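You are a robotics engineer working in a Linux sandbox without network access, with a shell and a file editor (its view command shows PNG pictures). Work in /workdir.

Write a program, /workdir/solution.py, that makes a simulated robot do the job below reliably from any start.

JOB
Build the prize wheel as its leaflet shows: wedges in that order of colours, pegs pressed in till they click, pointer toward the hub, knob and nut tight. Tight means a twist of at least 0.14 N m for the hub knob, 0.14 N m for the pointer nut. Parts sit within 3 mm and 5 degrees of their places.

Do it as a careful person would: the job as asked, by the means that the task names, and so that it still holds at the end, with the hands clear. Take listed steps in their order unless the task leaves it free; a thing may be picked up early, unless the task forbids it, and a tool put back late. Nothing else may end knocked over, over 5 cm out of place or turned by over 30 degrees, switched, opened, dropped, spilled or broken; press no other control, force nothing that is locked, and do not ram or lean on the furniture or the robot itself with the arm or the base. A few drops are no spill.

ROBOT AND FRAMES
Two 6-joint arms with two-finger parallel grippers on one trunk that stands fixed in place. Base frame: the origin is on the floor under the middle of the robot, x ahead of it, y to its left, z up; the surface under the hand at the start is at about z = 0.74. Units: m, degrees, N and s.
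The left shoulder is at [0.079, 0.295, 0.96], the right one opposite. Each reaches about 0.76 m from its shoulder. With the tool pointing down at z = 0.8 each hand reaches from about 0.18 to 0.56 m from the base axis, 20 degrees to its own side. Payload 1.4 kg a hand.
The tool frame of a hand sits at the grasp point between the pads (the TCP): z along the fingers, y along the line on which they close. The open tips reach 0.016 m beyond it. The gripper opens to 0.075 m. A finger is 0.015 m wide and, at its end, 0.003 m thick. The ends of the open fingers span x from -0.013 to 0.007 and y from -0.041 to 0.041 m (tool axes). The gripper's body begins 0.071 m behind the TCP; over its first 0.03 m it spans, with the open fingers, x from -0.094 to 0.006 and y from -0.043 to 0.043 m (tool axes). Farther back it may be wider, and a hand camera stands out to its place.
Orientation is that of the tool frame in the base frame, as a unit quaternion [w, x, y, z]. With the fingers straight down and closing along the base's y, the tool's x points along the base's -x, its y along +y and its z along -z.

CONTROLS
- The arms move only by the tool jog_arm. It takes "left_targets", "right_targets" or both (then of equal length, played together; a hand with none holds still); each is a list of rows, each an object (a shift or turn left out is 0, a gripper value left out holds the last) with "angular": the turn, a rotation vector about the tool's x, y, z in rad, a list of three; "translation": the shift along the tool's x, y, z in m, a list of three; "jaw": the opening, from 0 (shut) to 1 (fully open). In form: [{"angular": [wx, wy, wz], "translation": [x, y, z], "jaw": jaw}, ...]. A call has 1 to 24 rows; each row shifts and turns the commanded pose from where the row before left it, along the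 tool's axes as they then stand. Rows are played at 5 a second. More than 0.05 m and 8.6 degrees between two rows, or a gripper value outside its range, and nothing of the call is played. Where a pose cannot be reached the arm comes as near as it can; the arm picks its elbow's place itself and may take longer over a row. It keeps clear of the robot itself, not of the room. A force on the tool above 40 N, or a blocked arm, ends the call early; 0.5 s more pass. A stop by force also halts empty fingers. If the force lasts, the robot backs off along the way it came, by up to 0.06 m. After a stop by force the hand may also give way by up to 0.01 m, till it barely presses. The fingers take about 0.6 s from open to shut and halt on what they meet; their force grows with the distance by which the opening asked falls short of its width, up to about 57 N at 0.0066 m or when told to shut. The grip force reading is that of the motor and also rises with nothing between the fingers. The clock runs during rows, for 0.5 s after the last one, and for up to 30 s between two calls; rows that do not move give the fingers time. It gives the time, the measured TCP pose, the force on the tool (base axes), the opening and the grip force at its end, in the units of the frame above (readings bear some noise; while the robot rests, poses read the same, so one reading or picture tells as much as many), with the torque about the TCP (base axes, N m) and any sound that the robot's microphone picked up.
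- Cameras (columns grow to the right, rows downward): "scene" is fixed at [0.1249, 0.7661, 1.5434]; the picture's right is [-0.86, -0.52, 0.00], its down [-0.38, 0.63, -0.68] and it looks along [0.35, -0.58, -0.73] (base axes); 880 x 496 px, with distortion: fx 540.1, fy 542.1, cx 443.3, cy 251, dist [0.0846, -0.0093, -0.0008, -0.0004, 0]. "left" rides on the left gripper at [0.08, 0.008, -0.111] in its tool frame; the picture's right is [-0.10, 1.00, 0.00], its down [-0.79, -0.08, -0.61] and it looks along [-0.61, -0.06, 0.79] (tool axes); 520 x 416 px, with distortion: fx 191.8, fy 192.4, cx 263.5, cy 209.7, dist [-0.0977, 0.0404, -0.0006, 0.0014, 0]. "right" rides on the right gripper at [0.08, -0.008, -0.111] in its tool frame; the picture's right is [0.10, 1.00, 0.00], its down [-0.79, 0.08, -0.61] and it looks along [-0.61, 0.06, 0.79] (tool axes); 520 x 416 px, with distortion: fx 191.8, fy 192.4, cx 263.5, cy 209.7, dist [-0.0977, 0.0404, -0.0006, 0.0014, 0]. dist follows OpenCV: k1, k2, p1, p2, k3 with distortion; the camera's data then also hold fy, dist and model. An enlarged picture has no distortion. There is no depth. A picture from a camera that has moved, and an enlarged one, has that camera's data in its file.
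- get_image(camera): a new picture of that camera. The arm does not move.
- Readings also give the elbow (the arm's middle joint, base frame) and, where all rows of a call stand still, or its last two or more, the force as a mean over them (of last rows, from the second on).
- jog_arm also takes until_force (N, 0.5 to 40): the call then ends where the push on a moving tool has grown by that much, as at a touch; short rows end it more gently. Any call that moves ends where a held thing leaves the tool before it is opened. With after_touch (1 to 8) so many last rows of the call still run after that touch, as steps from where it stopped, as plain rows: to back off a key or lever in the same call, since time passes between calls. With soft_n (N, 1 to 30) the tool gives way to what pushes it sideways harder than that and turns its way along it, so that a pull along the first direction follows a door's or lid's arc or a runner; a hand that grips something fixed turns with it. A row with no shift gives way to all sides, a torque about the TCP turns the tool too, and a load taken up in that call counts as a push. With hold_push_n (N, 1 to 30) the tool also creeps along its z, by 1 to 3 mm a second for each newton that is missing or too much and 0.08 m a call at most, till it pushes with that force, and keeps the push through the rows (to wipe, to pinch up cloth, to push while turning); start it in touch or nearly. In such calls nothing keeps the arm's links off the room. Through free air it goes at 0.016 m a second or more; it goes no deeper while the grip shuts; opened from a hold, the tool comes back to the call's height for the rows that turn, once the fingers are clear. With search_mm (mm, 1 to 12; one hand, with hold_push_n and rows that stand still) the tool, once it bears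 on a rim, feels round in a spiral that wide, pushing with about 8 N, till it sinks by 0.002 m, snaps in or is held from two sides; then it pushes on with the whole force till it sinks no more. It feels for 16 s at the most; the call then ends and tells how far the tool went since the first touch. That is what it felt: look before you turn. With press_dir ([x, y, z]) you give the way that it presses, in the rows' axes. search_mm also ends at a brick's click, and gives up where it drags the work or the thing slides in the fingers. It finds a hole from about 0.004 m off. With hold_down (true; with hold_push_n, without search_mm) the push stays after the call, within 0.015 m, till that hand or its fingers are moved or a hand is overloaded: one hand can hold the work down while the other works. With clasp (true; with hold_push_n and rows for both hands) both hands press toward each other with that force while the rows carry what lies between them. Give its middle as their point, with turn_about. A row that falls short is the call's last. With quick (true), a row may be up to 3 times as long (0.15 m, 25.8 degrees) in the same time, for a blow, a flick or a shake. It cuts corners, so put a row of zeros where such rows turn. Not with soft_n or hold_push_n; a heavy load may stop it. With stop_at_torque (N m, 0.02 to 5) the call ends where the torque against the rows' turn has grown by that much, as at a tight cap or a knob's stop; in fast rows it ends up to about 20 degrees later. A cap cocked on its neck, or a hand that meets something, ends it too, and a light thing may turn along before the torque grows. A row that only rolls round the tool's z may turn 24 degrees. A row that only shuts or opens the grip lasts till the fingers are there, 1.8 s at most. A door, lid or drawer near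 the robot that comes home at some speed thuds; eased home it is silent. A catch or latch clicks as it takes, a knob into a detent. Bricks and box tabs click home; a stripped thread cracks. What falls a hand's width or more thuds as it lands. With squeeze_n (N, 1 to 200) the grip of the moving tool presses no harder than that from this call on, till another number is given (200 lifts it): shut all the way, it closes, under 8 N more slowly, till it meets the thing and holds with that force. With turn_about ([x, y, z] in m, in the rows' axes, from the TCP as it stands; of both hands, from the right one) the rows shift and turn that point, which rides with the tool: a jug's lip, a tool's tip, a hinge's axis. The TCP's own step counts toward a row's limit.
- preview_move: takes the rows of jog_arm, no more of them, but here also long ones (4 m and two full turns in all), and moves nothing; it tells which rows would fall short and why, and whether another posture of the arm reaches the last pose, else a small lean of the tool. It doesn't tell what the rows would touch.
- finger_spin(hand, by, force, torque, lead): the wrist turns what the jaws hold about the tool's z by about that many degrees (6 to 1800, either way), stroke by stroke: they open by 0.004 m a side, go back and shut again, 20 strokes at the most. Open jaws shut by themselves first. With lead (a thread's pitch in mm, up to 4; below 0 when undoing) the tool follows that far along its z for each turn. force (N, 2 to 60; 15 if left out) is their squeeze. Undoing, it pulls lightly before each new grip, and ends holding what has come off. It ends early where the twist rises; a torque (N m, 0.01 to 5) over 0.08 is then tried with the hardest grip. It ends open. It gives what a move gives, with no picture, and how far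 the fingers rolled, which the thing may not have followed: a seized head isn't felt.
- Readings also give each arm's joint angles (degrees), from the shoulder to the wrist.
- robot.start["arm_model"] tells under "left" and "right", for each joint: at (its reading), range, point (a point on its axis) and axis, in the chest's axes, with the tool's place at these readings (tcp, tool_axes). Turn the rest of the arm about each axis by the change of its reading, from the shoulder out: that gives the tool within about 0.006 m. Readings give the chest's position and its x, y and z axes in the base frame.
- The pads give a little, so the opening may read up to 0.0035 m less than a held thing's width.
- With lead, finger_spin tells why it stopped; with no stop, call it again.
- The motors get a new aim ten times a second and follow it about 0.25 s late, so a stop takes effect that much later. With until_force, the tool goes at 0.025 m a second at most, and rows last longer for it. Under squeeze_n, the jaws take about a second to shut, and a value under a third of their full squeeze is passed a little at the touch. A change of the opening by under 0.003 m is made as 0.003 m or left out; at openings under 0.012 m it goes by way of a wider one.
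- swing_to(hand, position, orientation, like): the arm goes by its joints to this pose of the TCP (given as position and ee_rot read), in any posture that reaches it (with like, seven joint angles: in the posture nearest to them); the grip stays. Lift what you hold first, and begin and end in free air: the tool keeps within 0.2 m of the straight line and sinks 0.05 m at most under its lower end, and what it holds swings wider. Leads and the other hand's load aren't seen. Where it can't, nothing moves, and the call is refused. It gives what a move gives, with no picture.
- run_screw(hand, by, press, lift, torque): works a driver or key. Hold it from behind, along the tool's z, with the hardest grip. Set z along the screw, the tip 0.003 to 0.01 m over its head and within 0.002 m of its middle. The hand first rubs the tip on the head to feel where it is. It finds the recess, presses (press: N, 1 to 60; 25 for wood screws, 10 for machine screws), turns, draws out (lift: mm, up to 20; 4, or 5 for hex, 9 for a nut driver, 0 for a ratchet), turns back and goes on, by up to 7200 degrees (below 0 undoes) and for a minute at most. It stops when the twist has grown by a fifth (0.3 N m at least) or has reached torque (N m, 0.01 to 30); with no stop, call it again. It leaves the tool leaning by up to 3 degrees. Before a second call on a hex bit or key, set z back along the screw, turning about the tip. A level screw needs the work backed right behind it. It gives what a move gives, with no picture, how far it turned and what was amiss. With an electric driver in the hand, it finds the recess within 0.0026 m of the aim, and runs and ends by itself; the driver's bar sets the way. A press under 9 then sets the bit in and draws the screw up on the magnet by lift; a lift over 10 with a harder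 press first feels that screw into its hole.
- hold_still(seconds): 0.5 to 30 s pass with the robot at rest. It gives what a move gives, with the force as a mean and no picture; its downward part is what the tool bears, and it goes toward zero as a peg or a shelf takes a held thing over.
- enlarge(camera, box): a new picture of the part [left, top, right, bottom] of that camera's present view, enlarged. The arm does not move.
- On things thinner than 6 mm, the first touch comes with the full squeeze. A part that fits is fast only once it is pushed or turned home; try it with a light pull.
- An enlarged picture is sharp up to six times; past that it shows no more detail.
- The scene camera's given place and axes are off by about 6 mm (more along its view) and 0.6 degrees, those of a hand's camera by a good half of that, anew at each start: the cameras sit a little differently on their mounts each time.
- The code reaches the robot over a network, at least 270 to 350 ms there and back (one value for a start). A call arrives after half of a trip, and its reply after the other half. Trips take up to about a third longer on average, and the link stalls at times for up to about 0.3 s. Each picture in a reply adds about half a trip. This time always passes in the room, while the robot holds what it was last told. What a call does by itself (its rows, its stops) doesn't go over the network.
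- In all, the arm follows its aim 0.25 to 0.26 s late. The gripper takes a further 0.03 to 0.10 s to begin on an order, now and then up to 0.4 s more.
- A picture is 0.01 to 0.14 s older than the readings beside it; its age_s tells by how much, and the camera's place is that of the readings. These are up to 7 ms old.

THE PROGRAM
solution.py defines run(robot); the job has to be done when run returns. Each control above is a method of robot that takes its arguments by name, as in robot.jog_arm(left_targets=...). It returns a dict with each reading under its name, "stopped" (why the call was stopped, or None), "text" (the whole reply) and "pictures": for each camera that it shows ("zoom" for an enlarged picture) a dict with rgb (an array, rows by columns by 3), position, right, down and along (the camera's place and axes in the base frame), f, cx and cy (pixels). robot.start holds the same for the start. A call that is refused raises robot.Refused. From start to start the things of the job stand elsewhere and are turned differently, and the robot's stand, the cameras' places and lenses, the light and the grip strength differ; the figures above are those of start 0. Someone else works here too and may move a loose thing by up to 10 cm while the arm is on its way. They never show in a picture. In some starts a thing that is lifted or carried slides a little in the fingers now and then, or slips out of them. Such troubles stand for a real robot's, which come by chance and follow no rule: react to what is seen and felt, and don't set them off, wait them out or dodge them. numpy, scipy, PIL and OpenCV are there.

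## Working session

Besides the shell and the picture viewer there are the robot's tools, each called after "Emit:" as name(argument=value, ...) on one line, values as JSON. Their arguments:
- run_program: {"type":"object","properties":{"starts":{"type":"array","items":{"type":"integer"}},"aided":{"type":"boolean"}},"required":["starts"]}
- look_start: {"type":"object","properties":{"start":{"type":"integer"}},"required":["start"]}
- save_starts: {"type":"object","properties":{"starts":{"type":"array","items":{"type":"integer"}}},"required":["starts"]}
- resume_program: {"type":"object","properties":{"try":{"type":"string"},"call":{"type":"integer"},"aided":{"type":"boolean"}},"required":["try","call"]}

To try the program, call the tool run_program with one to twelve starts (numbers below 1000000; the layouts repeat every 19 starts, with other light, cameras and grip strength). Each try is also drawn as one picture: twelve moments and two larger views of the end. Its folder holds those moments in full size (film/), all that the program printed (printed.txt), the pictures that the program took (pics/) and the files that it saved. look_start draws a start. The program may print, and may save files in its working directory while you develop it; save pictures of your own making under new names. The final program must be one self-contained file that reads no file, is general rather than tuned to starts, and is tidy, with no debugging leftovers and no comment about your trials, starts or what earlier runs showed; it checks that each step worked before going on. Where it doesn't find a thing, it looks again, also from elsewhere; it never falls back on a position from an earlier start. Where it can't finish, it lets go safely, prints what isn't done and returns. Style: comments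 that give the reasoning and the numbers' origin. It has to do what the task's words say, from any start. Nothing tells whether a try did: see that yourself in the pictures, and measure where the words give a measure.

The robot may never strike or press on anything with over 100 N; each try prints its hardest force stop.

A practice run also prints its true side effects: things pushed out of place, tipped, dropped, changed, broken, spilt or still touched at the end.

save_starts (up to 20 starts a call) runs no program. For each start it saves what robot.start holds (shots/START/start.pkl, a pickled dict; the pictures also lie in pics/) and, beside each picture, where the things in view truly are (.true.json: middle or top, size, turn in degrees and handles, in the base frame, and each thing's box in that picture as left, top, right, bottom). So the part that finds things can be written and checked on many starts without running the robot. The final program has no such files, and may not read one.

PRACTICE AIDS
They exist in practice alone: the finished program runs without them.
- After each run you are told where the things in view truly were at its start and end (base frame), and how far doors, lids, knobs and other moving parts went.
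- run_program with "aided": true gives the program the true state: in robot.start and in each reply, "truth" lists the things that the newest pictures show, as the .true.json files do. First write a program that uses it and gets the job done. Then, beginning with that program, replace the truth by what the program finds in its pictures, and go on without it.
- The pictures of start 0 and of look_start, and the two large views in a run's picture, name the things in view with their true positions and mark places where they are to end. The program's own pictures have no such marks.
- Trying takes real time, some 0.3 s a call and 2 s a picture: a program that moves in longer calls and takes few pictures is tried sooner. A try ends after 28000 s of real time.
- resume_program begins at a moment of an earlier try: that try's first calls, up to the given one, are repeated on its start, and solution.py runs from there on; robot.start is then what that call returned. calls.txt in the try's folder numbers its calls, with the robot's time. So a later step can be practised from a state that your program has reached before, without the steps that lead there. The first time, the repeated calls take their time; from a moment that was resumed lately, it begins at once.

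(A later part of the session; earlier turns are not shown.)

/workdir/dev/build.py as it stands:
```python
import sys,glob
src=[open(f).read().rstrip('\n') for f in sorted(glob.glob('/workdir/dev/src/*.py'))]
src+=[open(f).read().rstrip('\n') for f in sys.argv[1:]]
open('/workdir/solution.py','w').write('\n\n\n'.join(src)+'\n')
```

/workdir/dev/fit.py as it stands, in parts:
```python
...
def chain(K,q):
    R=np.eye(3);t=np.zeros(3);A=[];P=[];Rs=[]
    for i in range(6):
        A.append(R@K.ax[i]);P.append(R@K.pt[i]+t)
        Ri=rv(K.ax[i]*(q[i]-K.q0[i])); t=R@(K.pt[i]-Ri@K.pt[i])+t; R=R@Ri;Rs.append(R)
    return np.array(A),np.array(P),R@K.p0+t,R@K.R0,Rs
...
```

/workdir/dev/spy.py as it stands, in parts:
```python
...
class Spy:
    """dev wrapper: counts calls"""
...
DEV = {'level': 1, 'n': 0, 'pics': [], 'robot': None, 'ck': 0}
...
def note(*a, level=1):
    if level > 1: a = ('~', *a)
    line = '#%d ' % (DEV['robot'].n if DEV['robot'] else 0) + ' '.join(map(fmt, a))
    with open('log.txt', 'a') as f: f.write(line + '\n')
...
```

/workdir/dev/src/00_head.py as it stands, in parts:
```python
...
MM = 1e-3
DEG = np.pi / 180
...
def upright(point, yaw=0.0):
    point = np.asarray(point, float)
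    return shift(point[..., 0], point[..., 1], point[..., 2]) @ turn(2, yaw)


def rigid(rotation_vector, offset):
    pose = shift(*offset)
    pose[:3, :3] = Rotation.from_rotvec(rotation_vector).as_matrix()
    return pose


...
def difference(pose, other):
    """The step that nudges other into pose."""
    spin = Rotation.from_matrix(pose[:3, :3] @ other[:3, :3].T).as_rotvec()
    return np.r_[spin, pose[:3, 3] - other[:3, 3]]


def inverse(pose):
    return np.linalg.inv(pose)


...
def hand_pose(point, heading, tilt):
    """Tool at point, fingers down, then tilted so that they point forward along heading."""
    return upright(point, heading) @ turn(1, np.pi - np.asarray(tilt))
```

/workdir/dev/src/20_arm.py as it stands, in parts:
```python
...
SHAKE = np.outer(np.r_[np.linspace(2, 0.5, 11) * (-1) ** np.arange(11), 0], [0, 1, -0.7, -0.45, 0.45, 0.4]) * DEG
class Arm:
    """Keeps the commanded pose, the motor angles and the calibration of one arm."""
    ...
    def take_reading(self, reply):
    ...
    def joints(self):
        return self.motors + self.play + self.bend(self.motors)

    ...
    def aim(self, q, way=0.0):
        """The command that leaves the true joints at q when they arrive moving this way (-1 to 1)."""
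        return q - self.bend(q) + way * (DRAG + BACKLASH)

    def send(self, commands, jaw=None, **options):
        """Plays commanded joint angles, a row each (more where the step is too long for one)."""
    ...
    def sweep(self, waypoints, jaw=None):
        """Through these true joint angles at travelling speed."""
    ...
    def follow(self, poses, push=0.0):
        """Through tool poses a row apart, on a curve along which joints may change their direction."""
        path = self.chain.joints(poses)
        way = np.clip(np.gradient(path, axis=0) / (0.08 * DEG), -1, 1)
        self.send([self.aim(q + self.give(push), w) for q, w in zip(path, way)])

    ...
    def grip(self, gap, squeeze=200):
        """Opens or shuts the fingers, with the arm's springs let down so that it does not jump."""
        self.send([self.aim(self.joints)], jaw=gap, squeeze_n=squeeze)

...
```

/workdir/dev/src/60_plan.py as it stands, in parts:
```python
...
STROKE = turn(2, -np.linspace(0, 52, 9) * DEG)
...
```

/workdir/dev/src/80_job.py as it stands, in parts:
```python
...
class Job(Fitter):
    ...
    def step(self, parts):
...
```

```bash
cd /workdir; awk -F'[# ]' '$2>=398 && $2<=475' runs/033_start1/log.txt | grep -v "glide\| T " | cut -c1-110 | head -48; grep " T " runs/033_start1/log.txt | cut -c1-150 | tail -8
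```

```text
#399 ~ settle [2.7 1.3 0.6] trim [-0.0 -0.2 0.1] [0.2 -2.7 2.4]
#400 sight disc q 0.66 merit 0.00 [-0.0 -0.0 0.2] [-0.9 -0.7 -0.1]
#402 settle [-2.6 -2.0 -1.0] trim [0.1 -0.5 0.2] [2.6 -1.4 3.2]
#403 settle [1.3 -0.3 1.5] trim [0.1 -0.3 0.1] [2.0 -1.7 2.4]
#404 reach knob [0.7 -2.3 1.1]
#405 settle [-0.5 -1.1 -2.4] trim [0.1 -0.6 0.2] [2.9 -1.5 4.4]
#405 joints [30.6 47.1 70.3 63.6 -1.6 -108.3]
#407 stroke 0 [-0.5 -1.1 -2.4] [0.5 -1.0 -2.2] gap 29.30 Mz 70
#410 settle [1.6 -1.0 1.6] trim [0.0 -0.5 0.2] [2.1 -1.9 3.2]
#411 settle [1.5 -1.2 0.2] trim [-0.1 -0.4 -0.0] [1.8 -2.4 3.1]
#412 settle [0.0 -2.6 -1.5] trim [-0.0 -0.5 0.0] [2.2 -2.1 3.7]
#413 settle [-0.4 -2.4 0.7] trim [-0.0 -0.5 0.0] [2.6 -1.8 3.4]
#414 settle [1.3 -1.4 -0.0] trim [0.0 -0.5 0.0] [2.5 -1.9 3.5]
#415 settle [0.6 -1.4 -0.0] trim [-0.0 -0.5 0.1] [2.5 -1.9 3.5]
#417 stroke 1 [0.6 -1.4 -0.0] [0.4 -1.5 0.3] gap 29.40 Mz 90
#420 settle [2.2 -1.1 2.8] trim [-0.3 -0.4 -0.0] [1.7 -3.1 1.1]
#421 settle [0.7 -2.1 -0.6] trim [-0.2 -0.4 -0.1] [1.8 -2.9 1.5]
#422 settle [-0.4 -3.1 -2.9] trim [-0.1 -0.5 -0.1] [2.3 -2.4 2.7]
#423 settle [1.0 -3.1 0.7] trim [-0.2 -0.6 -0.1] [2.6 -2.5 2.4]
#424 settle [-0.6 -2.3 -1.3] trim [-0.1 -0.6 -0.1] [3.0 -2.2 2.8]
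#425 settle [1.4 -1.5 0.9] trim [-0.1 -0.6 -0.1] [2.8 -2.1 2.5]
#427 stroke 2 [1.4 -1.5 0.9] [0.6 -2.5 0.7] gap 29.40 Mz 90
#430 settle [1.2 -3.4 0.1] trim [-0.2 -0.7 -0.1] [3.2 -2.2 2.5]
#431 settle [2.2 -2.2 -0.4] trim [-0.2 -0.6 -0.1] [2.7 -2.6 2.8]
#432 settle [1.8 -3.6 0.7] trim [-0.2 -0.6 -0.2] [2.7 -2.5 2.5]
#433 settle [1.1 -2.5 0.0] trim [-0.1 -0.6 -0.1] [2.6 -2.3 2.5]
#434 settle [1.3 -3.1 -0.3] trim [-0.1 -0.7 -0.2] [2.7 -2.5 2.6]
#435 settle [0.8 -1.9 0.5] trim [-0.1 -0.6 -0.1] [2.8 -2.4 2.5]
#437 stroke 3 [0.8 -1.9 0.5] [1.1 -2.2 1.6] gap 29.40 Mz 70
#440 settle [1.0 -3.5 0.3] trim [-0.2 -0.7 -0.0] [3.3 -2.3 2.2]
#441 settle [1.0 -2.5 0.0] trim [-0.2 -0.7 -0.1] [3.4 -2.3 2.2]
#442 settle [2.0 -4.1 -1.6] trim [-0.3 -0.8 -0.2] [3.5 -2.5 2.9]
#443 settle [3.0 -1.6 0.9] trim [-0.3 -0.6 -0.1] [2.7 -2.7 2.6]
#444 settle [1.8 -3.2 -0.2] trim [-0.3 -0.7 -0.2] [2.7 -2.9 2.6]
#445 settle [0.3 -2.2 -0.1] trim [-0.3 -0.7 -0.1] [2.8 -2.7 2.7]
#447 stroke 4 [0.3 -2.2 -0.1] [0.9 -1.8 0.4] gap 29.50 Mz 100
#450 settle [1.6 -3.6 0.5] trim [-0.3 -0.9 -0.2] [3.1 -2.9 2.2]
#451 settle [1.2 -3.3 0.9] trim [-0.2 -0.9 -0.1] [3.2 -2.6 1.8]
#452 settle [0.5 -3.9 -0.6] trim [-0.2 -0.9 -0.1] [3.7 -2.5 2.0]
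#453 settle [1.9 -3.0 -1.4] trim [-0.2 -0.9 -0.1] [3.5 -2.5 2.6]
#454 settle [2.6 -4.2 1.6] trim [-0.3 -0.8 -0.2] [3.4 -2.7 2.1]
#455 settle [1.3 -3.2 1.0] trim [-0.2 -0.8 -0.2] [3.4 -2.5 1.8]
#457 stroke 5 [1.3 -3.2 1.0] [0.7 -4.7 1.6] gap 29.30 Mz 90
#460 settle [1.5 -4.2 0.7] trim [-0.2 -0.9 -0.2] [3.8 -2.3 1.3]
#461 settle [1.3 -3.1 -0.7] trim [-0.2 -1.0 -0.2] [3.9 -2.3 1.8]
#462 settle [1.9 -4.0 0.4] trim [-0.2 -1.0 -0.2] [4.0 -2.4 1.6]
#463 settle [2.1 -3.1 0.8] trim [-0.2 -0.9 -0.2] [3.8 -2.5 1.3]
#464 settle [3.7 -1.5 2.9] trim [-0.4 -0.8 -0.2] [3.2 -3.1 0.5]
#373 ~ T stand(493,-119,50 y-86 t0) disc(492,-92,49 y122 t0) wedge(462,-46,51 y123 t0) wedge(437,-95,51 y-178 t0) wedge(466,-141,51 y-118 t0) wedge(52
```

```bash
cd /workdir; grep "settle" runs/033_start1/log.txt | awk 'NR%18==0' | cut -c1-90; grep -c . runs/033_start1/calls.txt; tail -4 runs/033_start1/calls.txt | cut -c1-200
```

```text
#421 settle [0.7 -2.1 -0.6] trim [-0.2 -0.4 -0.1] [1.8 -2.9 1.5]
#451 settle [1.2 -3.3 0.9] trim [-0.2 -0.9 -0.1] [3.2 -2.6 1.8]
#481 settle [1.3 -3.5 1.8] trim [-0.4 -0.9 -0.1] [3.5 -3.0 -0.4]
#511 settle [2.5 -6.1 -1.8] trim [-0.4 -1.4 -0.5] [4.3 -3.6 0.7]
#541 settle [2.8 -5.2 1.2] trim [-0.5 -1.7 -0.4] [3.8 -4.6 -0.2]
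#571 settle [2.4 -5.2 -1.4] trim [-0.5 -1.9 -0.4] [4.8 -4.5 0.8]
#601 settle [3.1 -5.8 -0.2] trim [-0.7 -2.1 -0.4] [6.7 -4.1 -0.0]
#631 settle [3.6 -4.8 -0.9] trim [-0.6 -2.6 -0.4] [9.0 -3.4 0.8]
#661 settle [3.0 -6.6 -0.5] trim [-0.6 -3.0 -0.5] [8.4 -4.6 2.9]
#691 settle [2.3 -5.6 0.1] trim [-0.6 -3.3 -0.4] [8.5 -4.8 0.5]
#721 settle [3.5 -7.5 1.0] trim [-0.6 -3.6 -0.6] [10.0 -4.8 0.8]
#751 settle [3.3 -7.8 0.6] trim [-0.6 -3.9 -0.8] [11.0 -4.5 2.7]
767
764 1859.4 s jog_arm
765 1862.6 s jog_arm
766 1863.6 s jog_arm
767 1867.4 s jog_arm
```

```bash
cd /workdir; cat > dev/x7.py <<'EOF'
def main(robot):
    robot = DEV['robot'] = Spy(robot)
    arm = Arm(robot, 'right')
    p = np.array([.43, -.15, .2]); h0 = np.arctan2(*(p - arm.chain.base)[1::-1])
    def measure(name, T):
        arm.trim[:] = 0
        arm.sweep([arm.chain.joints(T)])
        E = []
        for k in range(3):
            arm.send(arm.aim(arm.chain.joints(T)) + SHAKE * np.ones(6) + np.outer(SHAKE[:, 1], [.5, 0, 0, 0, 0, 0])); E.append(difference(arm.pose, T))
        E = np.mean(E, 0); note(name, E[:3] / DEG, E[3:] / MM)
    T = hand_pose(p, h0 + 100 * DEG, 0); axis = upright(p)
    tools = axis @ STROKE @ inverse(axis) @ T
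    measure('start', T); note(arm.joints / DEG)
    for k in range(10): arm.follow(tools); arm.follow(tools[::-1])
    measure('strokes', T)
    for k in range(10): arm.grip(0.0, 8); arm.grip(.045)
    measure('grips', T)
    for k in range(10): arm.send(arm.aim(arm.chain.joints(T)) + SHAKE)
    measure('shakes', T)
    q = arm.chain.joints(tools)
    for k in range(10): arm.send([arm.aim(v) for v in q]); arm.send([arm.aim(v) for v in q[::-1]])
    measure('plain strokes', T)
EOF
python dev/build.py dev/spy.py dev/x7.py
```

```text
(no output)
```

Emit:
run_program(starts=[1])

```text
start 1: the program ran to its end; ended at 226 s after 90 calls; force stops 0; side effects: none; picture: runs/034_start1/film.png
truly, at the start (base frame, m): wheel stand middle [0.54, -0.081, 0.79], turned -90.0 degrees; thrust bearing middle [0.303, 0.042, 0.746], turned 5.0 degrees; wheel disc middle [0.596, 0.203, 0.756], turned 154.0 degrees; prize wedge middle [0.563, -0.271, 0.746], turned 106.0 degrees; prize wedge middle [0.349, -0.373, 0.746], turned 12.0 degrees; prize wedge middle [0.439, -0.36, 0.746], turned 18.0 degrees; prize wedge middle [0.34, -0.266, 0.746], turned -167.0 degrees; prize wedge middle [0.536, -0.399, 0.746], turned -113.0 degrees; prize wedge middle [0.429, -0.255, 0.746], turned -175.0 degrees; hub collar middle [0.355, -0.189, 0.745], turned 147.0 degrees; pointer post middle [0.388, -0.066, 0.77], turned 37.0 degrees; pointer middle [0.429, 0.139, 0.745], turned -164.0 degrees; wheel peg middle [0.327, -0.04, 0.747], turned 144.0 degrees; wheel peg middle [0.557, 0.063, 0.747], turned 164.0 degrees; wheel peg middle [0.414, 0.249, 0.747], turned 85.0 degrees; wheel peg middle [0.4, -0.167, 0.747], turned 159.0 degrees
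truly, at the end (base frame, m): wheel stand middle [0.54, -0.081, 0.79], turned -90.0 degrees; thrust bearing middle [0.303, 0.042, 0.746], turned 5.0 degrees; wheel disc middle [0.596, 0.203, 0.756], turned 154.0 degrees; prize wedge middle [0.563, -0.271, 0.746], turned 106.0 degrees; prize wedge middle [0.349, -0.373, 0.746], turned 12.0 degrees; prize wedge middle [0.439, -0.36, 0.746], turned 18.0 degrees; prize wedge middle [0.34, -0.266, 0.746], turned -167.0 degrees; prize wedge middle [0.536, -0.399, 0.746], turned -113.0 degrees; prize wedge middle [0.429, -0.255, 0.746], turned -175.0 degrees; hub collar middle [0.355, -0.189, 0.745], turned 147.0 degrees; pointer post middle [0.388, -0.066, 0.77], turned 37.0 degrees; pointer middle [0.429, 0.139, 0.745], turned -164.0 degrees; wheel peg middle [0.327, -0.04, 0.747], turned 144.0 degrees; wheel peg middle [0.557, 0.063, 0.747], turned 164.0 degrees; wheel peg middle [0.414, 0.249, 0.747], turned 85.0 degrees; wheel peg middle [0.4, -0.167, 0.747], turned 159.0 degrees
```

```bash
cd /workdir; R=$(ls runs | tail -1); cat runs/$R/log.txt
```

```text
#4 start [-0.1 0.3 -0.1] [-0.6 -0.7 -1.3]
#4 [28.4 27.8 79.5 73.1 -0.1 -93.6]
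#28 strokes [-0.4 0.2 0.0] [1.6 -3.0 0.8]
#52 grips [-0.3 -0.0 0.3] [2.5 -2.0 2.0]
#66 shakes [-0.3 0.2 0.5] [3.0 0.2 2.0]
#90 plain strokes [-0.3 0.2 0.4] [3.4 0.1 3.1]
#90 END
```

```bash
cd /workdir; cat > dev/x7.py <<'EOF'
def main(robot):
    robot = DEV['robot'] = Spy(robot)
    arm = Arm(robot, 'right')
    p = np.array([.40, -.15, .2]); h0 = np.arctan2(*(p - arm.chain.base)[1::-1])
    def measure(name, T):
        arm.sweep([arm.chain.joints(T)])
        E = []
        for k in range(2):
            arm.send(arm.aim(arm.chain.joints(T)) + SHAKE * np.ones(6) + np.outer(SHAKE[:, 1], [.5, 0, 0, 0, 0, 0])); E.append(difference(arm.pose, T))
        E = np.mean(E, 0); note(name, T[:3, :3].T @ E[:3] / DEG, T[:3, :3].T @ E[3:] / MM)
    T = hand_pose(p, h0 + 30 * DEG, 0)
    measure('start', T)
    for k in range(10): arm.take_reading(robot.jog_arm(right_targets=[{'angular': [0, 0, .0004], 'translation': [.00004, 0, 0]}] * 24))
    measure('tiny rows: expect 5.5 deg, 9.6 mm', T)
    def cycles(name, step):
        U = T @ rigid(np.array(step[:3]) * DEG, np.array(step[3:]) * MM); q = arm.chain.joints(np.array([U, T]))
        for k in range(2): arm.send(np.tile(arm.aim(q[0]), (1, 1)).tolist() * 0 + [arm.aim(v) for v in q] * 12)
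        measure(name, T)
    cycles('roll+shift', [0, 0, 7, 20, 0, 0])
    cycles('roll+pitch', [0, 4, 6, 0, 0, 0])
    cycles('pitch+shift', [0, 3, 0, 0, 0, 10])
    for k in range(30): arm.take_reading(robot.jog_arm(right_targets=[{}]))
    measure('empty calls', T)
EOF
python dev/build.py dev/spy.py dev/x7.py
```

```text
(no output)
```

Emit:
run_program(starts=[1])

```text
start 1: the program ran to its end; ended at 169 s after 64 calls; force stops 0; side effects: none; picture: runs/035_start1/film.png
truly, at the start (base frame, m): wheel stand middle [0.54, -0.081, 0.79], turned -90.0 degrees; thrust bearing middle [0.303, 0.042, 0.746], turned 5.0 degrees; wheel disc middle [0.596, 0.203, 0.756], turned 154.0 degrees; prize wedge middle [0.563, -0.271, 0.746], turned 106.0 degrees; prize wedge middle [0.349, -0.373, 0.746], turned 12.0 degrees; prize wedge middle [0.439, -0.36, 0.746], turned 18.0 degrees; prize wedge middle [0.34, -0.266, 0.746], turned -167.0 degrees; prize wedge middle [0.536, -0.399, 0.746], turned -113.0 degrees; prize wedge middle [0.429, -0.255, 0.746], turned -175.0 degrees; hub collar middle [0.355, -0.189, 0.745], turned 147.0 degrees; pointer post middle [0.388, -0.066, 0.77], turned 37.0 degrees; pointer middle [0.429, 0.139, 0.745], turned -164.0 degrees; wheel peg middle [0.327, -0.04, 0.747], turned 144.0 degrees; wheel peg middle [0.557, 0.063, 0.747], turned 164.0 degrees; wheel peg middle [0.414, 0.249, 0.747], turned 85.0 degrees; wheel peg middle [0.4, -0.167, 0.747], turned 159.0 degrees
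truly, at the end (base frame, m): wheel stand middle [0.54, -0.081, 0.79], turned -90.0 degrees; thrust bearing middle [0.303, 0.042, 0.746], turned 5.0 degrees; wheel disc middle [0.596, 0.203, 0.756], turned 154.0 degrees; prize wedge middle [0.563, -0.271, 0.746], turned 106.0 degrees; prize wedge middle [0.349, -0.373, 0.746], turned 12.0 degrees; prize wedge middle [0.439, -0.36, 0.746], turned 18.0 degrees; prize wedge middle [0.34, -0.266, 0.746], turned -167.0 degrees; prize wedge middle [0.536, -0.399, 0.746], turned -113.0 degrees; prize wedge middle [0.429, -0.255, 0.746], turned -175.0 degrees; hub collar middle [0.355, -0.189, 0.745], turned 147.0 degrees; pointer post middle [0.388, -0.066, 0.77], turned 37.0 degrees; pointer middle [0.429, 0.139, 0.745], turned -164.0 degrees; wheel peg middle [0.327, -0.04, 0.747], turned 144.0 degrees; wheel peg middle [0.557, 0.063, 0.747], turned 164.0 degrees; wheel peg middle [0.414, 0.249, 0.747], turned 85.0 degrees; wheel peg middle [0.4, -0.167, 0.747], turned 159.0 degrees
```

```bash
cd /workdir; R=$(ls runs | tail -1); cat runs/$R/log.txt
```

```text
#3 start [-0.1 0.2 0.2] [0.8 -0.2 0.7]
#16 tiny rows: expect 5.5 deg, 9.6 mm [-0.1 0.2 4.6] [0.3 1.2 1.3]
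#21 roll+shift [-0.2 0.3 4.7] [0.1 -1.1 2.2]
#26 roll+pitch [-0.2 0.2 4.5] [-0.7 -1.1 3.2]
#31 pitch+shift [-0.1 0.3 4.4] [-2.1 -0.9 3.0]
#64 empty calls [-0.1 0.3 4.3] [-1.8 -0.7 3.0]
#64 END
```

```bash
cd /workdir; ls; ls dev dev/src; wc -l dev/src/*.py
```

```text
dev
pics
runs
shots
solution.py
start0
dev:
a.png
b.png
ba.py
build.py
c.png
dry.py
dry0.pkl
dry9.pkl
e.py
ed.py
fit.py
fits.py
found
geo.py
geo2.pkl
kin0.py
lay.py
lib.py
log.sh
m.py
mask.png
mos.pkl
o1
o2
obs.pkl
plot.py
reach.py
sfm.py
spy.py
src
t.py
t2.py
t3.py
t4.py
t5.py
x1.py
x2.py
x3.py
x4.py
x5.py
x6.py
x7.py

dev/src:
00_head.py
10_chain.py
20_arm.py
30_calib.py
40_shapes.py
42_parts.py
44_kinds.py
45_fit.py
50_find.py
55_bench.py
60_plan.py
62_model.py
70_hands.py
75_fitting.py
80_job.py
   113 dev/src/00_head.py
    94 dev/src/10_chain.py
   245 dev/src/20_arm.py
   108 dev/src/30_calib.py
   101 dev/src/40_shapes.py
    56 dev/src/42_parts.py
    84 dev/src/44_kinds.py
   115 dev/src/45_fit.py
   227 dev/src/50_find.py
    73 dev/src/55_bench.py
    95 dev/src/60_plan.py
   117 dev/src/62_model.py
   252 dev/src/70_hands.py
   136 dev/src/75_fitting.py
    84 dev/src/80_job.py
  1900 total
```

```bash
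cd /workdir/dev/src; cat 00_head.py 10_chain.py 20_arm.py
```

```text
"""Builds the prize wheel of the leaflet with two soft arms and their hand cameras."""
import collections
import functools
import itertools

import cv2
import numpy as np
import scipy.ndimage
import scipy.sparse
import scipy.sparse.csgraph
from scipy.spatial import ConvexHull
from scipy.spatial.transform import Rotation

MM = 1e-3
DEG = np.pi / 180
UP = np.array([0.0, 0.0, 1.0])
SIDES = ("left", "right")


class Trouble(Exception):
    """A step went wrong in a way that a fresh look and another attempt may mend."""


# ---------------------------------------------------------------------------------------------
# Frames. A pose is a 4 x 4 matrix; most helpers also take stacks of them.
# ---------------------------------------------------------------------------------------------

def turn(axis, angle):
    """Pose that turns by angle about x, y or z (axis 0, 1 or 2)."""
    angle = np.asarray(angle, float)
    pose = np.tile(np.eye(4), angle.shape + (1, 1))
    i, j = (axis + 1) % 3, (axis + 2) % 3
    pose[..., i, i] = pose[..., j, j] = np.cos(angle)
    pose[..., j, i] = np.sin(angle)
    pose[..., i, j] = -np.sin(angle)
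    return pose


def shift(x=0.0, y=0.0, z=0.0):
    offset = np.stack(np.broadcast_arrays(x, y, z), -1)
    pose = np.tile(np.eye(4), offset.shape[:-1] + (1, 1))
    pose[..., :3, 3] = offset
    return pose


def upright(point, yaw=0.0):
    point = np.asarray(point, float)
    return shift(point[..., 0], point[..., 1], point[..., 2]) @ turn(2, yaw)


def rigid(rotation_vector, offset):
    pose = shift(*offset)
    pose[:3, :3] = Rotation.from_rotvec(rotation_vector).as_matrix()
    return pose


def nudged(pose, step):
    """The pose turned about its own origin by step[:3] and shifted by step[3:], in base axes."""
    result = rigid(step[:3], pose[:3, 3] + step[3:])
    result[:3, :3] = result[:3, :3] @ pose[:3, :3]
    return result


def difference(pose, other):
    """The step that nudges other into pose."""
    spin = Rotation.from_matrix(pose[:3, :3] @ other[:3, :3].T).as_rotvec()
    return np.r_[spin, pose[:3, 3] - other[:3, 3]]


def inverse(pose):
    return np.linalg.inv(pose)


def carry(pose, points):
    return points @ np.swapaxes(pose[..., :3, :3], -1, -2) + pose[..., None, :3, 3]


def place_of(pose):
    return pose[..., :3, 3]


def yaw_of(pose):
    return np.arctan2(pose[..., 1, 0], pose[..., 0, 0])


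def lean_of(pose):
    return np.arccos(np.clip(pose[..., 2, 2], -1, 1))


def wrap(angle, period=2 * np.pi):
    return (angle + period / 2) % period - period / 2


def length(vectors):
    return np.sqrt(np.einsum("...i,...i->...", vectors, vectors))


def unit(vectors):
    return vectors / np.maximum(length(vectors), 1e-12)[..., None]


def apart(a, b):
    """Distance of two points as seen from above."""
    return length(np.asarray(a)[..., :2] - np.asarray(b)[..., :2])


def cross_matrix(vectors):
    return np.cross(np.eye(3), vectors[..., None, :])


def hand_pose(point, heading, tilt):
    """Tool at point, fingers down, then tilted so that they point forward along heading."""
    return upright(point, heading) @ turn(1, np.pi - np.asarray(tilt))
# ---------------------------------------------------------------------------------------------
# The arm's geometry
# ---------------------------------------------------------------------------------------------

class Chain:
    """Closed-form kinematics of one arm, with its lengths taken from robot.start["arm_model"].

    Joints: heading, shoulder, elbow, wrist pitch, wrist swing, roll. They are signed alike for both
    arms (the readings are mirrored), and the swing is zero when the hand is straight.
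    Poses are given in the table's frame, whose z is zero on the table; seat is the base frame in it.
    """

    seat = shift(z=-0.74)

    def __init__(self, start, side):
        model = start["arm_model"][side]
        point, axis = np.array(model["point"]), np.array(model["axis"])
        chest = np.array(start["chest position"])
        self.mirror = axis[0, 2]
        self.base = chest + [point[0, 0], point[0, 1], point[1, 2]]
        self.shoulder = apart(point[1], point[0])
        self.upper = length(point[3] - point[1])
        forearm = point[4] - point[3]
        self.fore = length(forearm)
        self.crook = (model["at"][1] + model["at"][3]) * DEG - np.arccos(forearm[2] / self.fore)
        wrist = point[5] + axis[5] * np.dot(point[6] - point[5], axis[5])
        self.wrist = length(wrist - point[4])
        self.tool = np.array(model["tool_axes"]) @ (model["tcp"] - wrist)
        self.limits = np.sort([self.signed(ends) for ends in np.transpose(model["range"])], axis=0)
        tool = shift(*(chest + model["tcp"]))
        tool[:3, :3] = Rotation.from_matrix(np.transpose(model["tool_axes"])).as_matrix()
        self.mount = inverse(tool) @ camera_pose(start["pictures"][side])

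    def signed(self, readings):
        a = np.asarray(readings) * DEG
        return np.array([self.mirror * a[0], a[1], a[3], a[4],
                         self.mirror * (a[5] - np.pi / 2), self.mirror * a[6]])

    def links(self, q):
        """The frame of each joint, and last that of the tool."""
        q = np.moveaxis(np.asarray(q), -1, 0)
        steps = (self.seat @ shift(*self.base) @ turn(2, q[0]), shift(self.shoulder) @ turn(1, q[1]),
                 shift(z=self.upper) @ turn(1, q[2] - self.crook),
                 shift(z=self.fore) @ turn(1, q[3] + self.crook),
                 shift(z=self.wrist) @ turn(0, q[4]), turn(2, q[5]), shift(*self.tool))
        return list(itertools.accumulate(steps, np.matmul))

    def pose(self, q):
        return self.links(q)[-1]

    def jacobian(self, q, point):
        """Rows: turn and shift of a point that rides on the hand; columns: joints."""
        frames = self.links(q)
        axes = np.array([frame[:3, k] for frame, k in zip(frames, (2, 1, 1, 1, 0, 2))])
        arms = point - np.array([place_of(frame) for frame in frames[:6]])
        return np.hstack([axes, np.cross(axes, arms)]).T

    def joints(self, pose):
        """Elbow-up joints for a pose; beyond its reach the elbow angle comes out under its limit."""
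        pose = inverse(self.seat) @ pose
        centre = place_of(pose) - pose[..., :3, :3] @ self.tool - self.base
        heading = np.arctan2(centre[..., 1], centre[..., 0])
        local = turn(2, -heading) @ pose
        pitch = np.arctan2(local[..., 0, 2], local[..., 2, 2]) % (2 * np.pi)
        out = length(centre[..., :2]) - self.shoulder - self.wrist * np.sin(pitch)
        high = centre[..., 2] - self.wrist * np.cos(pitch)
        cosine = (out ** 2 + high ** 2 - self.upper ** 2 - self.fore ** 2) / (2 * self.upper * self.fore)
        bend = np.arccos(np.clip(cosine, -1, 1))
        shoulder = np.arctan2(out, high) - np.arctan2(self.fore * np.sin(bend),
                                                      self.upper + self.fore * np.cos(bend))
        elbow = bend + self.crook
        return np.stack([heading, shoulder, elbow, pitch - shoulder - elbow,
                         -np.arcsin(np.clip(local[..., 1, 2], -1, 1)),
                         np.arctan2(local[..., 1, 0], local[..., 1, 1])], -1)

    def steps(self, start, end, stride):
        """Joint angles along the way, at most stride apart (a turn of 8 degrees counts as 45 mm)."""
        poses = self.pose(np.linspace(start, end, 9))
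        moves = np.array([difference(b, a) for a, b in zip(poses, poses[1:])])
        far = 8 * max(length(moves[:, 3:]).max(), length(moves[:, :3]).max() * 45 * MM / (8 * DEG))
        return np.linspace(start, end, int(far / stride) + 2)[1:]

    def slack(self, q):
        """Angle left to the nearest joint limit. An elbow within 12 degrees of straight counts as
        at its limit: there a millimetre of reach takes a whole degree."""
        room = np.minimum(q - self.limits[0], self.limits[1] - q).min(-1)
        return np.minimum(room, q[..., 2] - self.crook - 12 * DEG)


def camera_pose(picture):
    pose = shift(*picture["position"])
    axes = np.transpose([picture["right"], picture["down"], picture["along"]])
    pose[:3, :3] = Rotation.from_matrix(axes).as_matrix()
    return pose
# ---------------------------------------------------------------------------------------------
# One arm: where it truly is, and how to get it somewhere in spite of its friction
# ---------------------------------------------------------------------------------------------

# Joint properties, heading to roll, measured on this robot by slow ramps and by pressing on the table.
STIFFNESS = np.array([80.0, 80, 80, 10, 10, 10])                      # N m per rad
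DRAG = np.array([0.2, 0.75, 0.55, 0.38, 0.4, 0.38]) * DEG           # lag behind a steady command
BACKLASH = np.array([0.135, 0.025, 0.01, 0.02, 0.04, 0.035]) * DEG    # half the play the motor misses
# Unknown at each start: six joint zeros, the camera's turn and shift on its mount, two wrist sags.
FLAW_SPREAD = np.r_[[1.5 * DEG] * 6, [0.5 * DEG] * 3, [3 * MM] * 3, [0.2 * DEG] * 2]
SAG = np.array([0.5, 0.75]) * DEG          # droop of wrist pitch and swing with the hand held level
FULL_GAP = 0.075
# Just enough to break each joint loose; shoulder and elbow go opposite ways, which moves the hand least.
# The heading joint is left out: after a shake there is no telling where it stands within its play.
SHAKE = np.outer(np.r_[np.linspace(2, 0.5, 11) * (-1) ** np.arange(11), 0], [0, 1, -0.7, -0.45, 0.45, 0.4]) * DEG


class Arm:
    """Keeps the commanded pose, the motor angles and the calibration of one arm."""

    def __init__(self, robot, side):
        self.robot, self.side = robot, side
        self.chain = Chain(robot.start, side)
        self.lens = robot.start["pictures"][side]
        self.flaws = np.zeros(len(FLAW_SPREAD))
        self.play = np.zeros(6)      # where the links stand within their backlash
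        self.trim = np.zeros(6)      # learnt turn and shift by which the hand sags under its command
        self.tip = np.zeros(3)       # the point of the hand, or of its load, that has to be exact
        self.motors = None
        self.table_shade = None
        self.heard = ""
        self.take_reading(robot.start)
        self.command = self.read_pose

    def take_reading(self, reply):
        value = {key[len(self.side) + 1:]: v for key, v in reply.items() if key.startswith(self.side)}
        self.reply, self.gap = reply, value["finger_gap"]
        self.heard += reply.get("heard") or ""
        if reply.get("heard") or reply.get("stopped"): note('HEARD/STOP', reply.get("heard"), reply.get("stopped"))  # dev
        self.force, self.moment = np.array(value["contact_force"]), np.array(value["moment"])
        self.read_pose = shift(*value["position"])
        self.read_pose[:3, :3] = Rotation.from_quat(np.roll(value["ee_rot"], -1)).as_matrix()
        self.read_pose = self.chain.seat @ self.read_pose
        # Angles, position and orientation are each rounded; weighted together they are finer.
        q = self.chain.signed(value["joint angles"])
        pose = self.chain.pose(q)
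        weight = 1 / np.r_[[0.05 * DEG] * 3, [0.1 * MM] * 3, [0.04 * DEG] * 6]
        system = np.vstack([self.chain.jacobian(q, place_of(pose)), np.eye(6)])
        misfit = np.r_[difference(self.read_pose, pose), np.zeros(6)]
        q = q + np.linalg.lstsq(system * weight[:, None], misfit * weight, rcond=None)[0]
        if self.motors is not None:
            self.play = np.clip(self.play - (q - self.motors), -BACKLASH, BACKLASH)
        self.motors = q

    def bend(self, q, flaws=None):
        """True joint angles less the motors' readings, backlash apart."""
        flaws = self.flaws if flaws is None else flaws
        pitch = q[1] + q[2] + q[3]
        lever = np.array([np.sin(pitch), np.cos(pitch) * np.sin(q[4])])
        return flaws[:6] + np.r_[0, 0, 0, (SAG + flaws[12:]) * lever, 0]

    @property
    def joints(self):
        return self.motors + self.play + self.bend(self.motors)

    @property
    def pose(self):
        return self.chain.pose(self.joints)

    def mount(self, flaws=None):
        flaws = self.flaws if flaws is None else flaws
        return self.chain.mount @ rigid(flaws[6:9], flaws[9:12])

    def reseat(self, correction):
        self.chain.seat, self.command = correction @ self.chain.seat, correction @ self.command

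    def slack(self, q):
        return np.minimum(self.chain.slack(q), self.chain.slack(q - self.flaws[:6]))

    def aim(self, q, way=0.0):
        """The command that leaves the true joints at q when they arrive moving this way (-1 to 1)."""
        return q - self.bend(q) + way * (DRAG + BACKLASH)

    def send(self, commands, jaw=None, **options):
        """Plays commanded joint angles, a row each (more where the step is too long for one)."""
        rows, last = [], self.command
        for pose in self.chain.pose(np.array(commands)):
            step = difference(nudged(pose, self.trim), last)
            count = int(max(length(step[3:]) / 0.048, length(step[:3]) / (8.3 * DEG))) + 1
            for _ in range(count):
                axes = last[:3, :3].T
                rows.append({"angular": (axes @ step[:3] / count).tolist(),
                             "translation": (axes @ step[3:] / count).tolist()})
                last = nudged(last, step / count)
        if jaw is not None:
            rows[0]["jaw"] = float(np.clip(jaw / FULL_GAP, 0, 1))
        for first in range(0, len(rows), 24):
            self.take_reading(self.robot.jog_arm(**{self.side + "_targets": rows[first:first + 24]},
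                                                 **options))
            if self.reply["stopped"] or "out of reach" in self.reply["text"]:
                self.command = self.read_pose
                return False
        self.command = last
        return True

    def line(self, start, end, stride):
        """Joint angles along the straight line between two tool poses, held within the limits."""
        step = difference(end, start)
        shares = np.linspace(0, 1, int(max(length(step[3:]), 0.2 * length(step[:3])) / stride) + 2)
        q = self.chain.joints(np.array([nudged(start, step * share) for share in shares[1:]]))
        return np.clip(q, *(self.chain.limits + [[3 * DEG], [-3 * DEG]]))

    def sweep(self, waypoints, jaw=None):
        """Through these true joint angles at travelling speed."""
        commands = [self.aim(self.joints)]
        for q in waypoints:
            commands += list(self.chain.steps(commands[-1], self.aim(q), 40 * MM))
        # The last row is split and repeated, so that the arm is at rest when the call ends.
        commands[-1:] = [0.3 * commands[-2] + 0.7 * commands[-1], commands[-1], commands[-1]]
        return self.send(commands[1:], jaw)

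    def spare_heading(self, path):
        """The same places for the tip, with the heading joint left where it is if the wrist can
        make up for that. Its play is 2 mm at the hand, and does no harm as long as it rests."""
        stay = self.joints[0] - path[:, :1]
        if np.abs(stay).max() > 0.7 * DEG:
            return path
        effect = self.chain.jacobian(path[-1], carry(self.chain.pose(path[-1]), self.tip[None])[0])
        effect[:3] *= 0.01
        return path + stay * np.r_[1, -np.linalg.lstsq(effect[:, 1:], effect[:, 0], rcond=None)[0]]

    def give(self, push):
        """How far the joints yield when the tip pushes down with this force."""
        return -push * self.chain.jacobian(self.joints, carry(self.pose, self.tip[None])[0])[5] / STIFFNESS

    def glide(self, pose, stride=7 * MM, push=0.0, **options):
        """Along a straight line; each command leads its joint by as much as friction holds it back."""
        path = np.vstack([self.joints, self.spare_heading(self.line(self.pose, pose, stride))])
        path[1:] += self.give(push)
        way = np.clip((path[-1] - path[0]) / (0.5 * DEG), -1, 1)
        path = [*path[1:-1], *(path[-1] + share * (path[-2] - path[-1]) for share in (0.5, 0.2, 0))]
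        self.send([self.aim(q, way) for q in path], **options)
        note('  glide', way, (path[-1] - self.joints) / DEG, level=2)  # dev

    def follow(self, poses, push=0.0):
        """Through tool poses a row apart, on a curve along which joints may change their direction."""
        path = self.chain.joints(poses)
        way = np.clip(np.gradient(path, axis=0) / (0.08 * DEG), -1, 1)
        self.send([self.aim(q + self.give(push), w) for q, w in zip(path, way)])

    def settle(self, pose, tolerance):
        """Brings the tip over its place. Stuck joints move only in jumps of some 3 mm, but a fading
        shake leaves each within 0.15 degrees or so of where its motor pulls it."""
        for gain in (0.85, 0.6, 0.4, 0.4, 0.3, 0.3):
            q = self.spare_heading(self.chain.joints(pose)[None])[0]
            self.send(self.aim(q, np.eye(6)[0] * np.sign(np.round(q[0] - self.joints[0], 4))) + SHAKE)
            sag = difference(self.chain.pose(np.r_[self.joints[0], q[1:]]), self.pose)
            limit = np.repeat([4 * DEG, 25 * MM], 3)
            self.trim = np.clip(self.trim + gain * sag, -limit, limit)
            miss = (carry(self.pose, self.tip[None]) - carry(pose, self.tip[None]))[0]
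            note('settle', miss / MM, 'trim', self.trim[:3] / DEG, self.trim[3:] / MM, level=1 + (tolerance > .005))  # dev
            if length(miss[:2]) < tolerance and abs(miss[2]) < 1.5 * MM + tolerance:
                return

    def grip(self, gap, squeeze=200):
        """Opens or shuts the fingers, with the arm's springs let down so that it does not jump."""
        self.send([self.aim(self.joints)], jaw=gap, squeeze_n=squeeze)

    def picture(self, around=None):
        """The whole view, or an enlargement of the part of it that holds these points."""
        if around is None:
            raw = self.robot.get_image(camera=self.side)["pictures"][self.side]
        else:
            pixels = Picture(self.lens, self.pose @ self.mount()).project(around)
            size = np.array(self.lens["rgb"].shape[1::-1])
            low, high = np.clip([pixels.min(0), pixels.max(0)], 0, size)
            # Past six times an enlargement shows no more detail.
            half = size / 2 * np.clip(((high - low) / size).max(), 1 / 6, 1)
            middle = np.clip((low + high) / 2, half, size - half)
            box = [int(v) for v in np.r_[middle - half, middle + half]]
            raw = self.robot.enlarge(camera=self.side, box=box)["pictures"]["zoom"]
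        picture = Picture(raw, None)
        picture.arm, picture.play, picture.gap = self, self.play, self.gap
        picture.motors = self.chain.joints(self.chain.seat @ camera_pose(raw) @ inverse(self.chain.mount))
        picture.locate()
        return picture


class Picture:
    """A picture with its lens and the calibrated place of its camera."""

    def __init__(self, raw, pose):
        self.rgb, self.pose = np.asarray(raw["rgb"]), pose
        self.focal = np.array([raw["f"], raw.get("fy", raw["f"])])
        self.centre = np.array([raw["cx"], raw["cy"]]) - 0.5    # OpenCV counts from pixel middles
        self.distortion = np.array(raw.get("dist", np.zeros(5)), float)
        self.size = np.array(self.rgb.shape[1::-1])

    def locate(self, extra=0.0):
        self.joints = self.motors + self.play + self.arm.bend(self.motors) + extra
        self.tool = self.arm.chain.pose(self.joints)
        self.pose = self.tool @ self.arm.mount()

    @property
    def hand(self):
        return hand_shape(round(self.gap / MM))

    def slopes(self):
        """Along columns and rows, of each colour; the root evens out dark and bright parts."""
        tone = cv2.GaussianBlur(np.sqrt(self.rgb.astype(np.float32) + 8), (0, 0), 0.9)
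        return [cv2.Sobel(tone, cv2.CV_32F, 1 - k, k, scale=1 / 8) for k in (0, 1)]

    def labels(self):
        return colour_labels(self)

    def project(self, points):
        local = (points - place_of(self.pose)) @ self.pose[:3, :3]
        flat = local[..., :2] / np.maximum(local[..., 2:], 1e-3)
        if self.distortion.any():
            k1, k2, p1, p2, _ = self.distortion
            flat = np.clip(flat, -3, 3)
            x, y = flat[..., 0], flat[..., 1]
            r2 = x * x + y * y
            radial = 1 + k1 * r2 + k2 * r2 * r2
            flat = np.stack([x * radial + 2 * p1 * x * y + p2 * (r2 + 2 * x * x),
                             y * radial + p1 * (r2 + 2 * y * y) + 2 * p2 * x * y], -1)
        return flat * self.focal + self.centre

    def undistort(self, pixels):
        flat = ((np.asarray(pixels, float) - self.centre) / self.focal).reshape(-1, 1, 2)
        until = (cv2.TERM_CRITERIA_COUNT, 30, 0)
        return cv2.undistortPointsIter(flat, np.eye(3), self.distortion, None, None, until)[:, 0]

    def rays(self, pixels):
        flat = self.undistort(pixels)
        return unit(np.c_[flat, np.ones(len(flat))]) @ self.pose[:3, :3].T

    def on_level(self, pixels, height):
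        rays, eye = self.rays(pixels), place_of(self.pose)
        return eye + rays * (height - eye[2]) / np.minimum(rays[:, 2:], -1e-3)

    def shows(self, pixels, border=2):
        return ((pixels >= border) & (pixels <= self.size - 1 - border)).all(-1)
```

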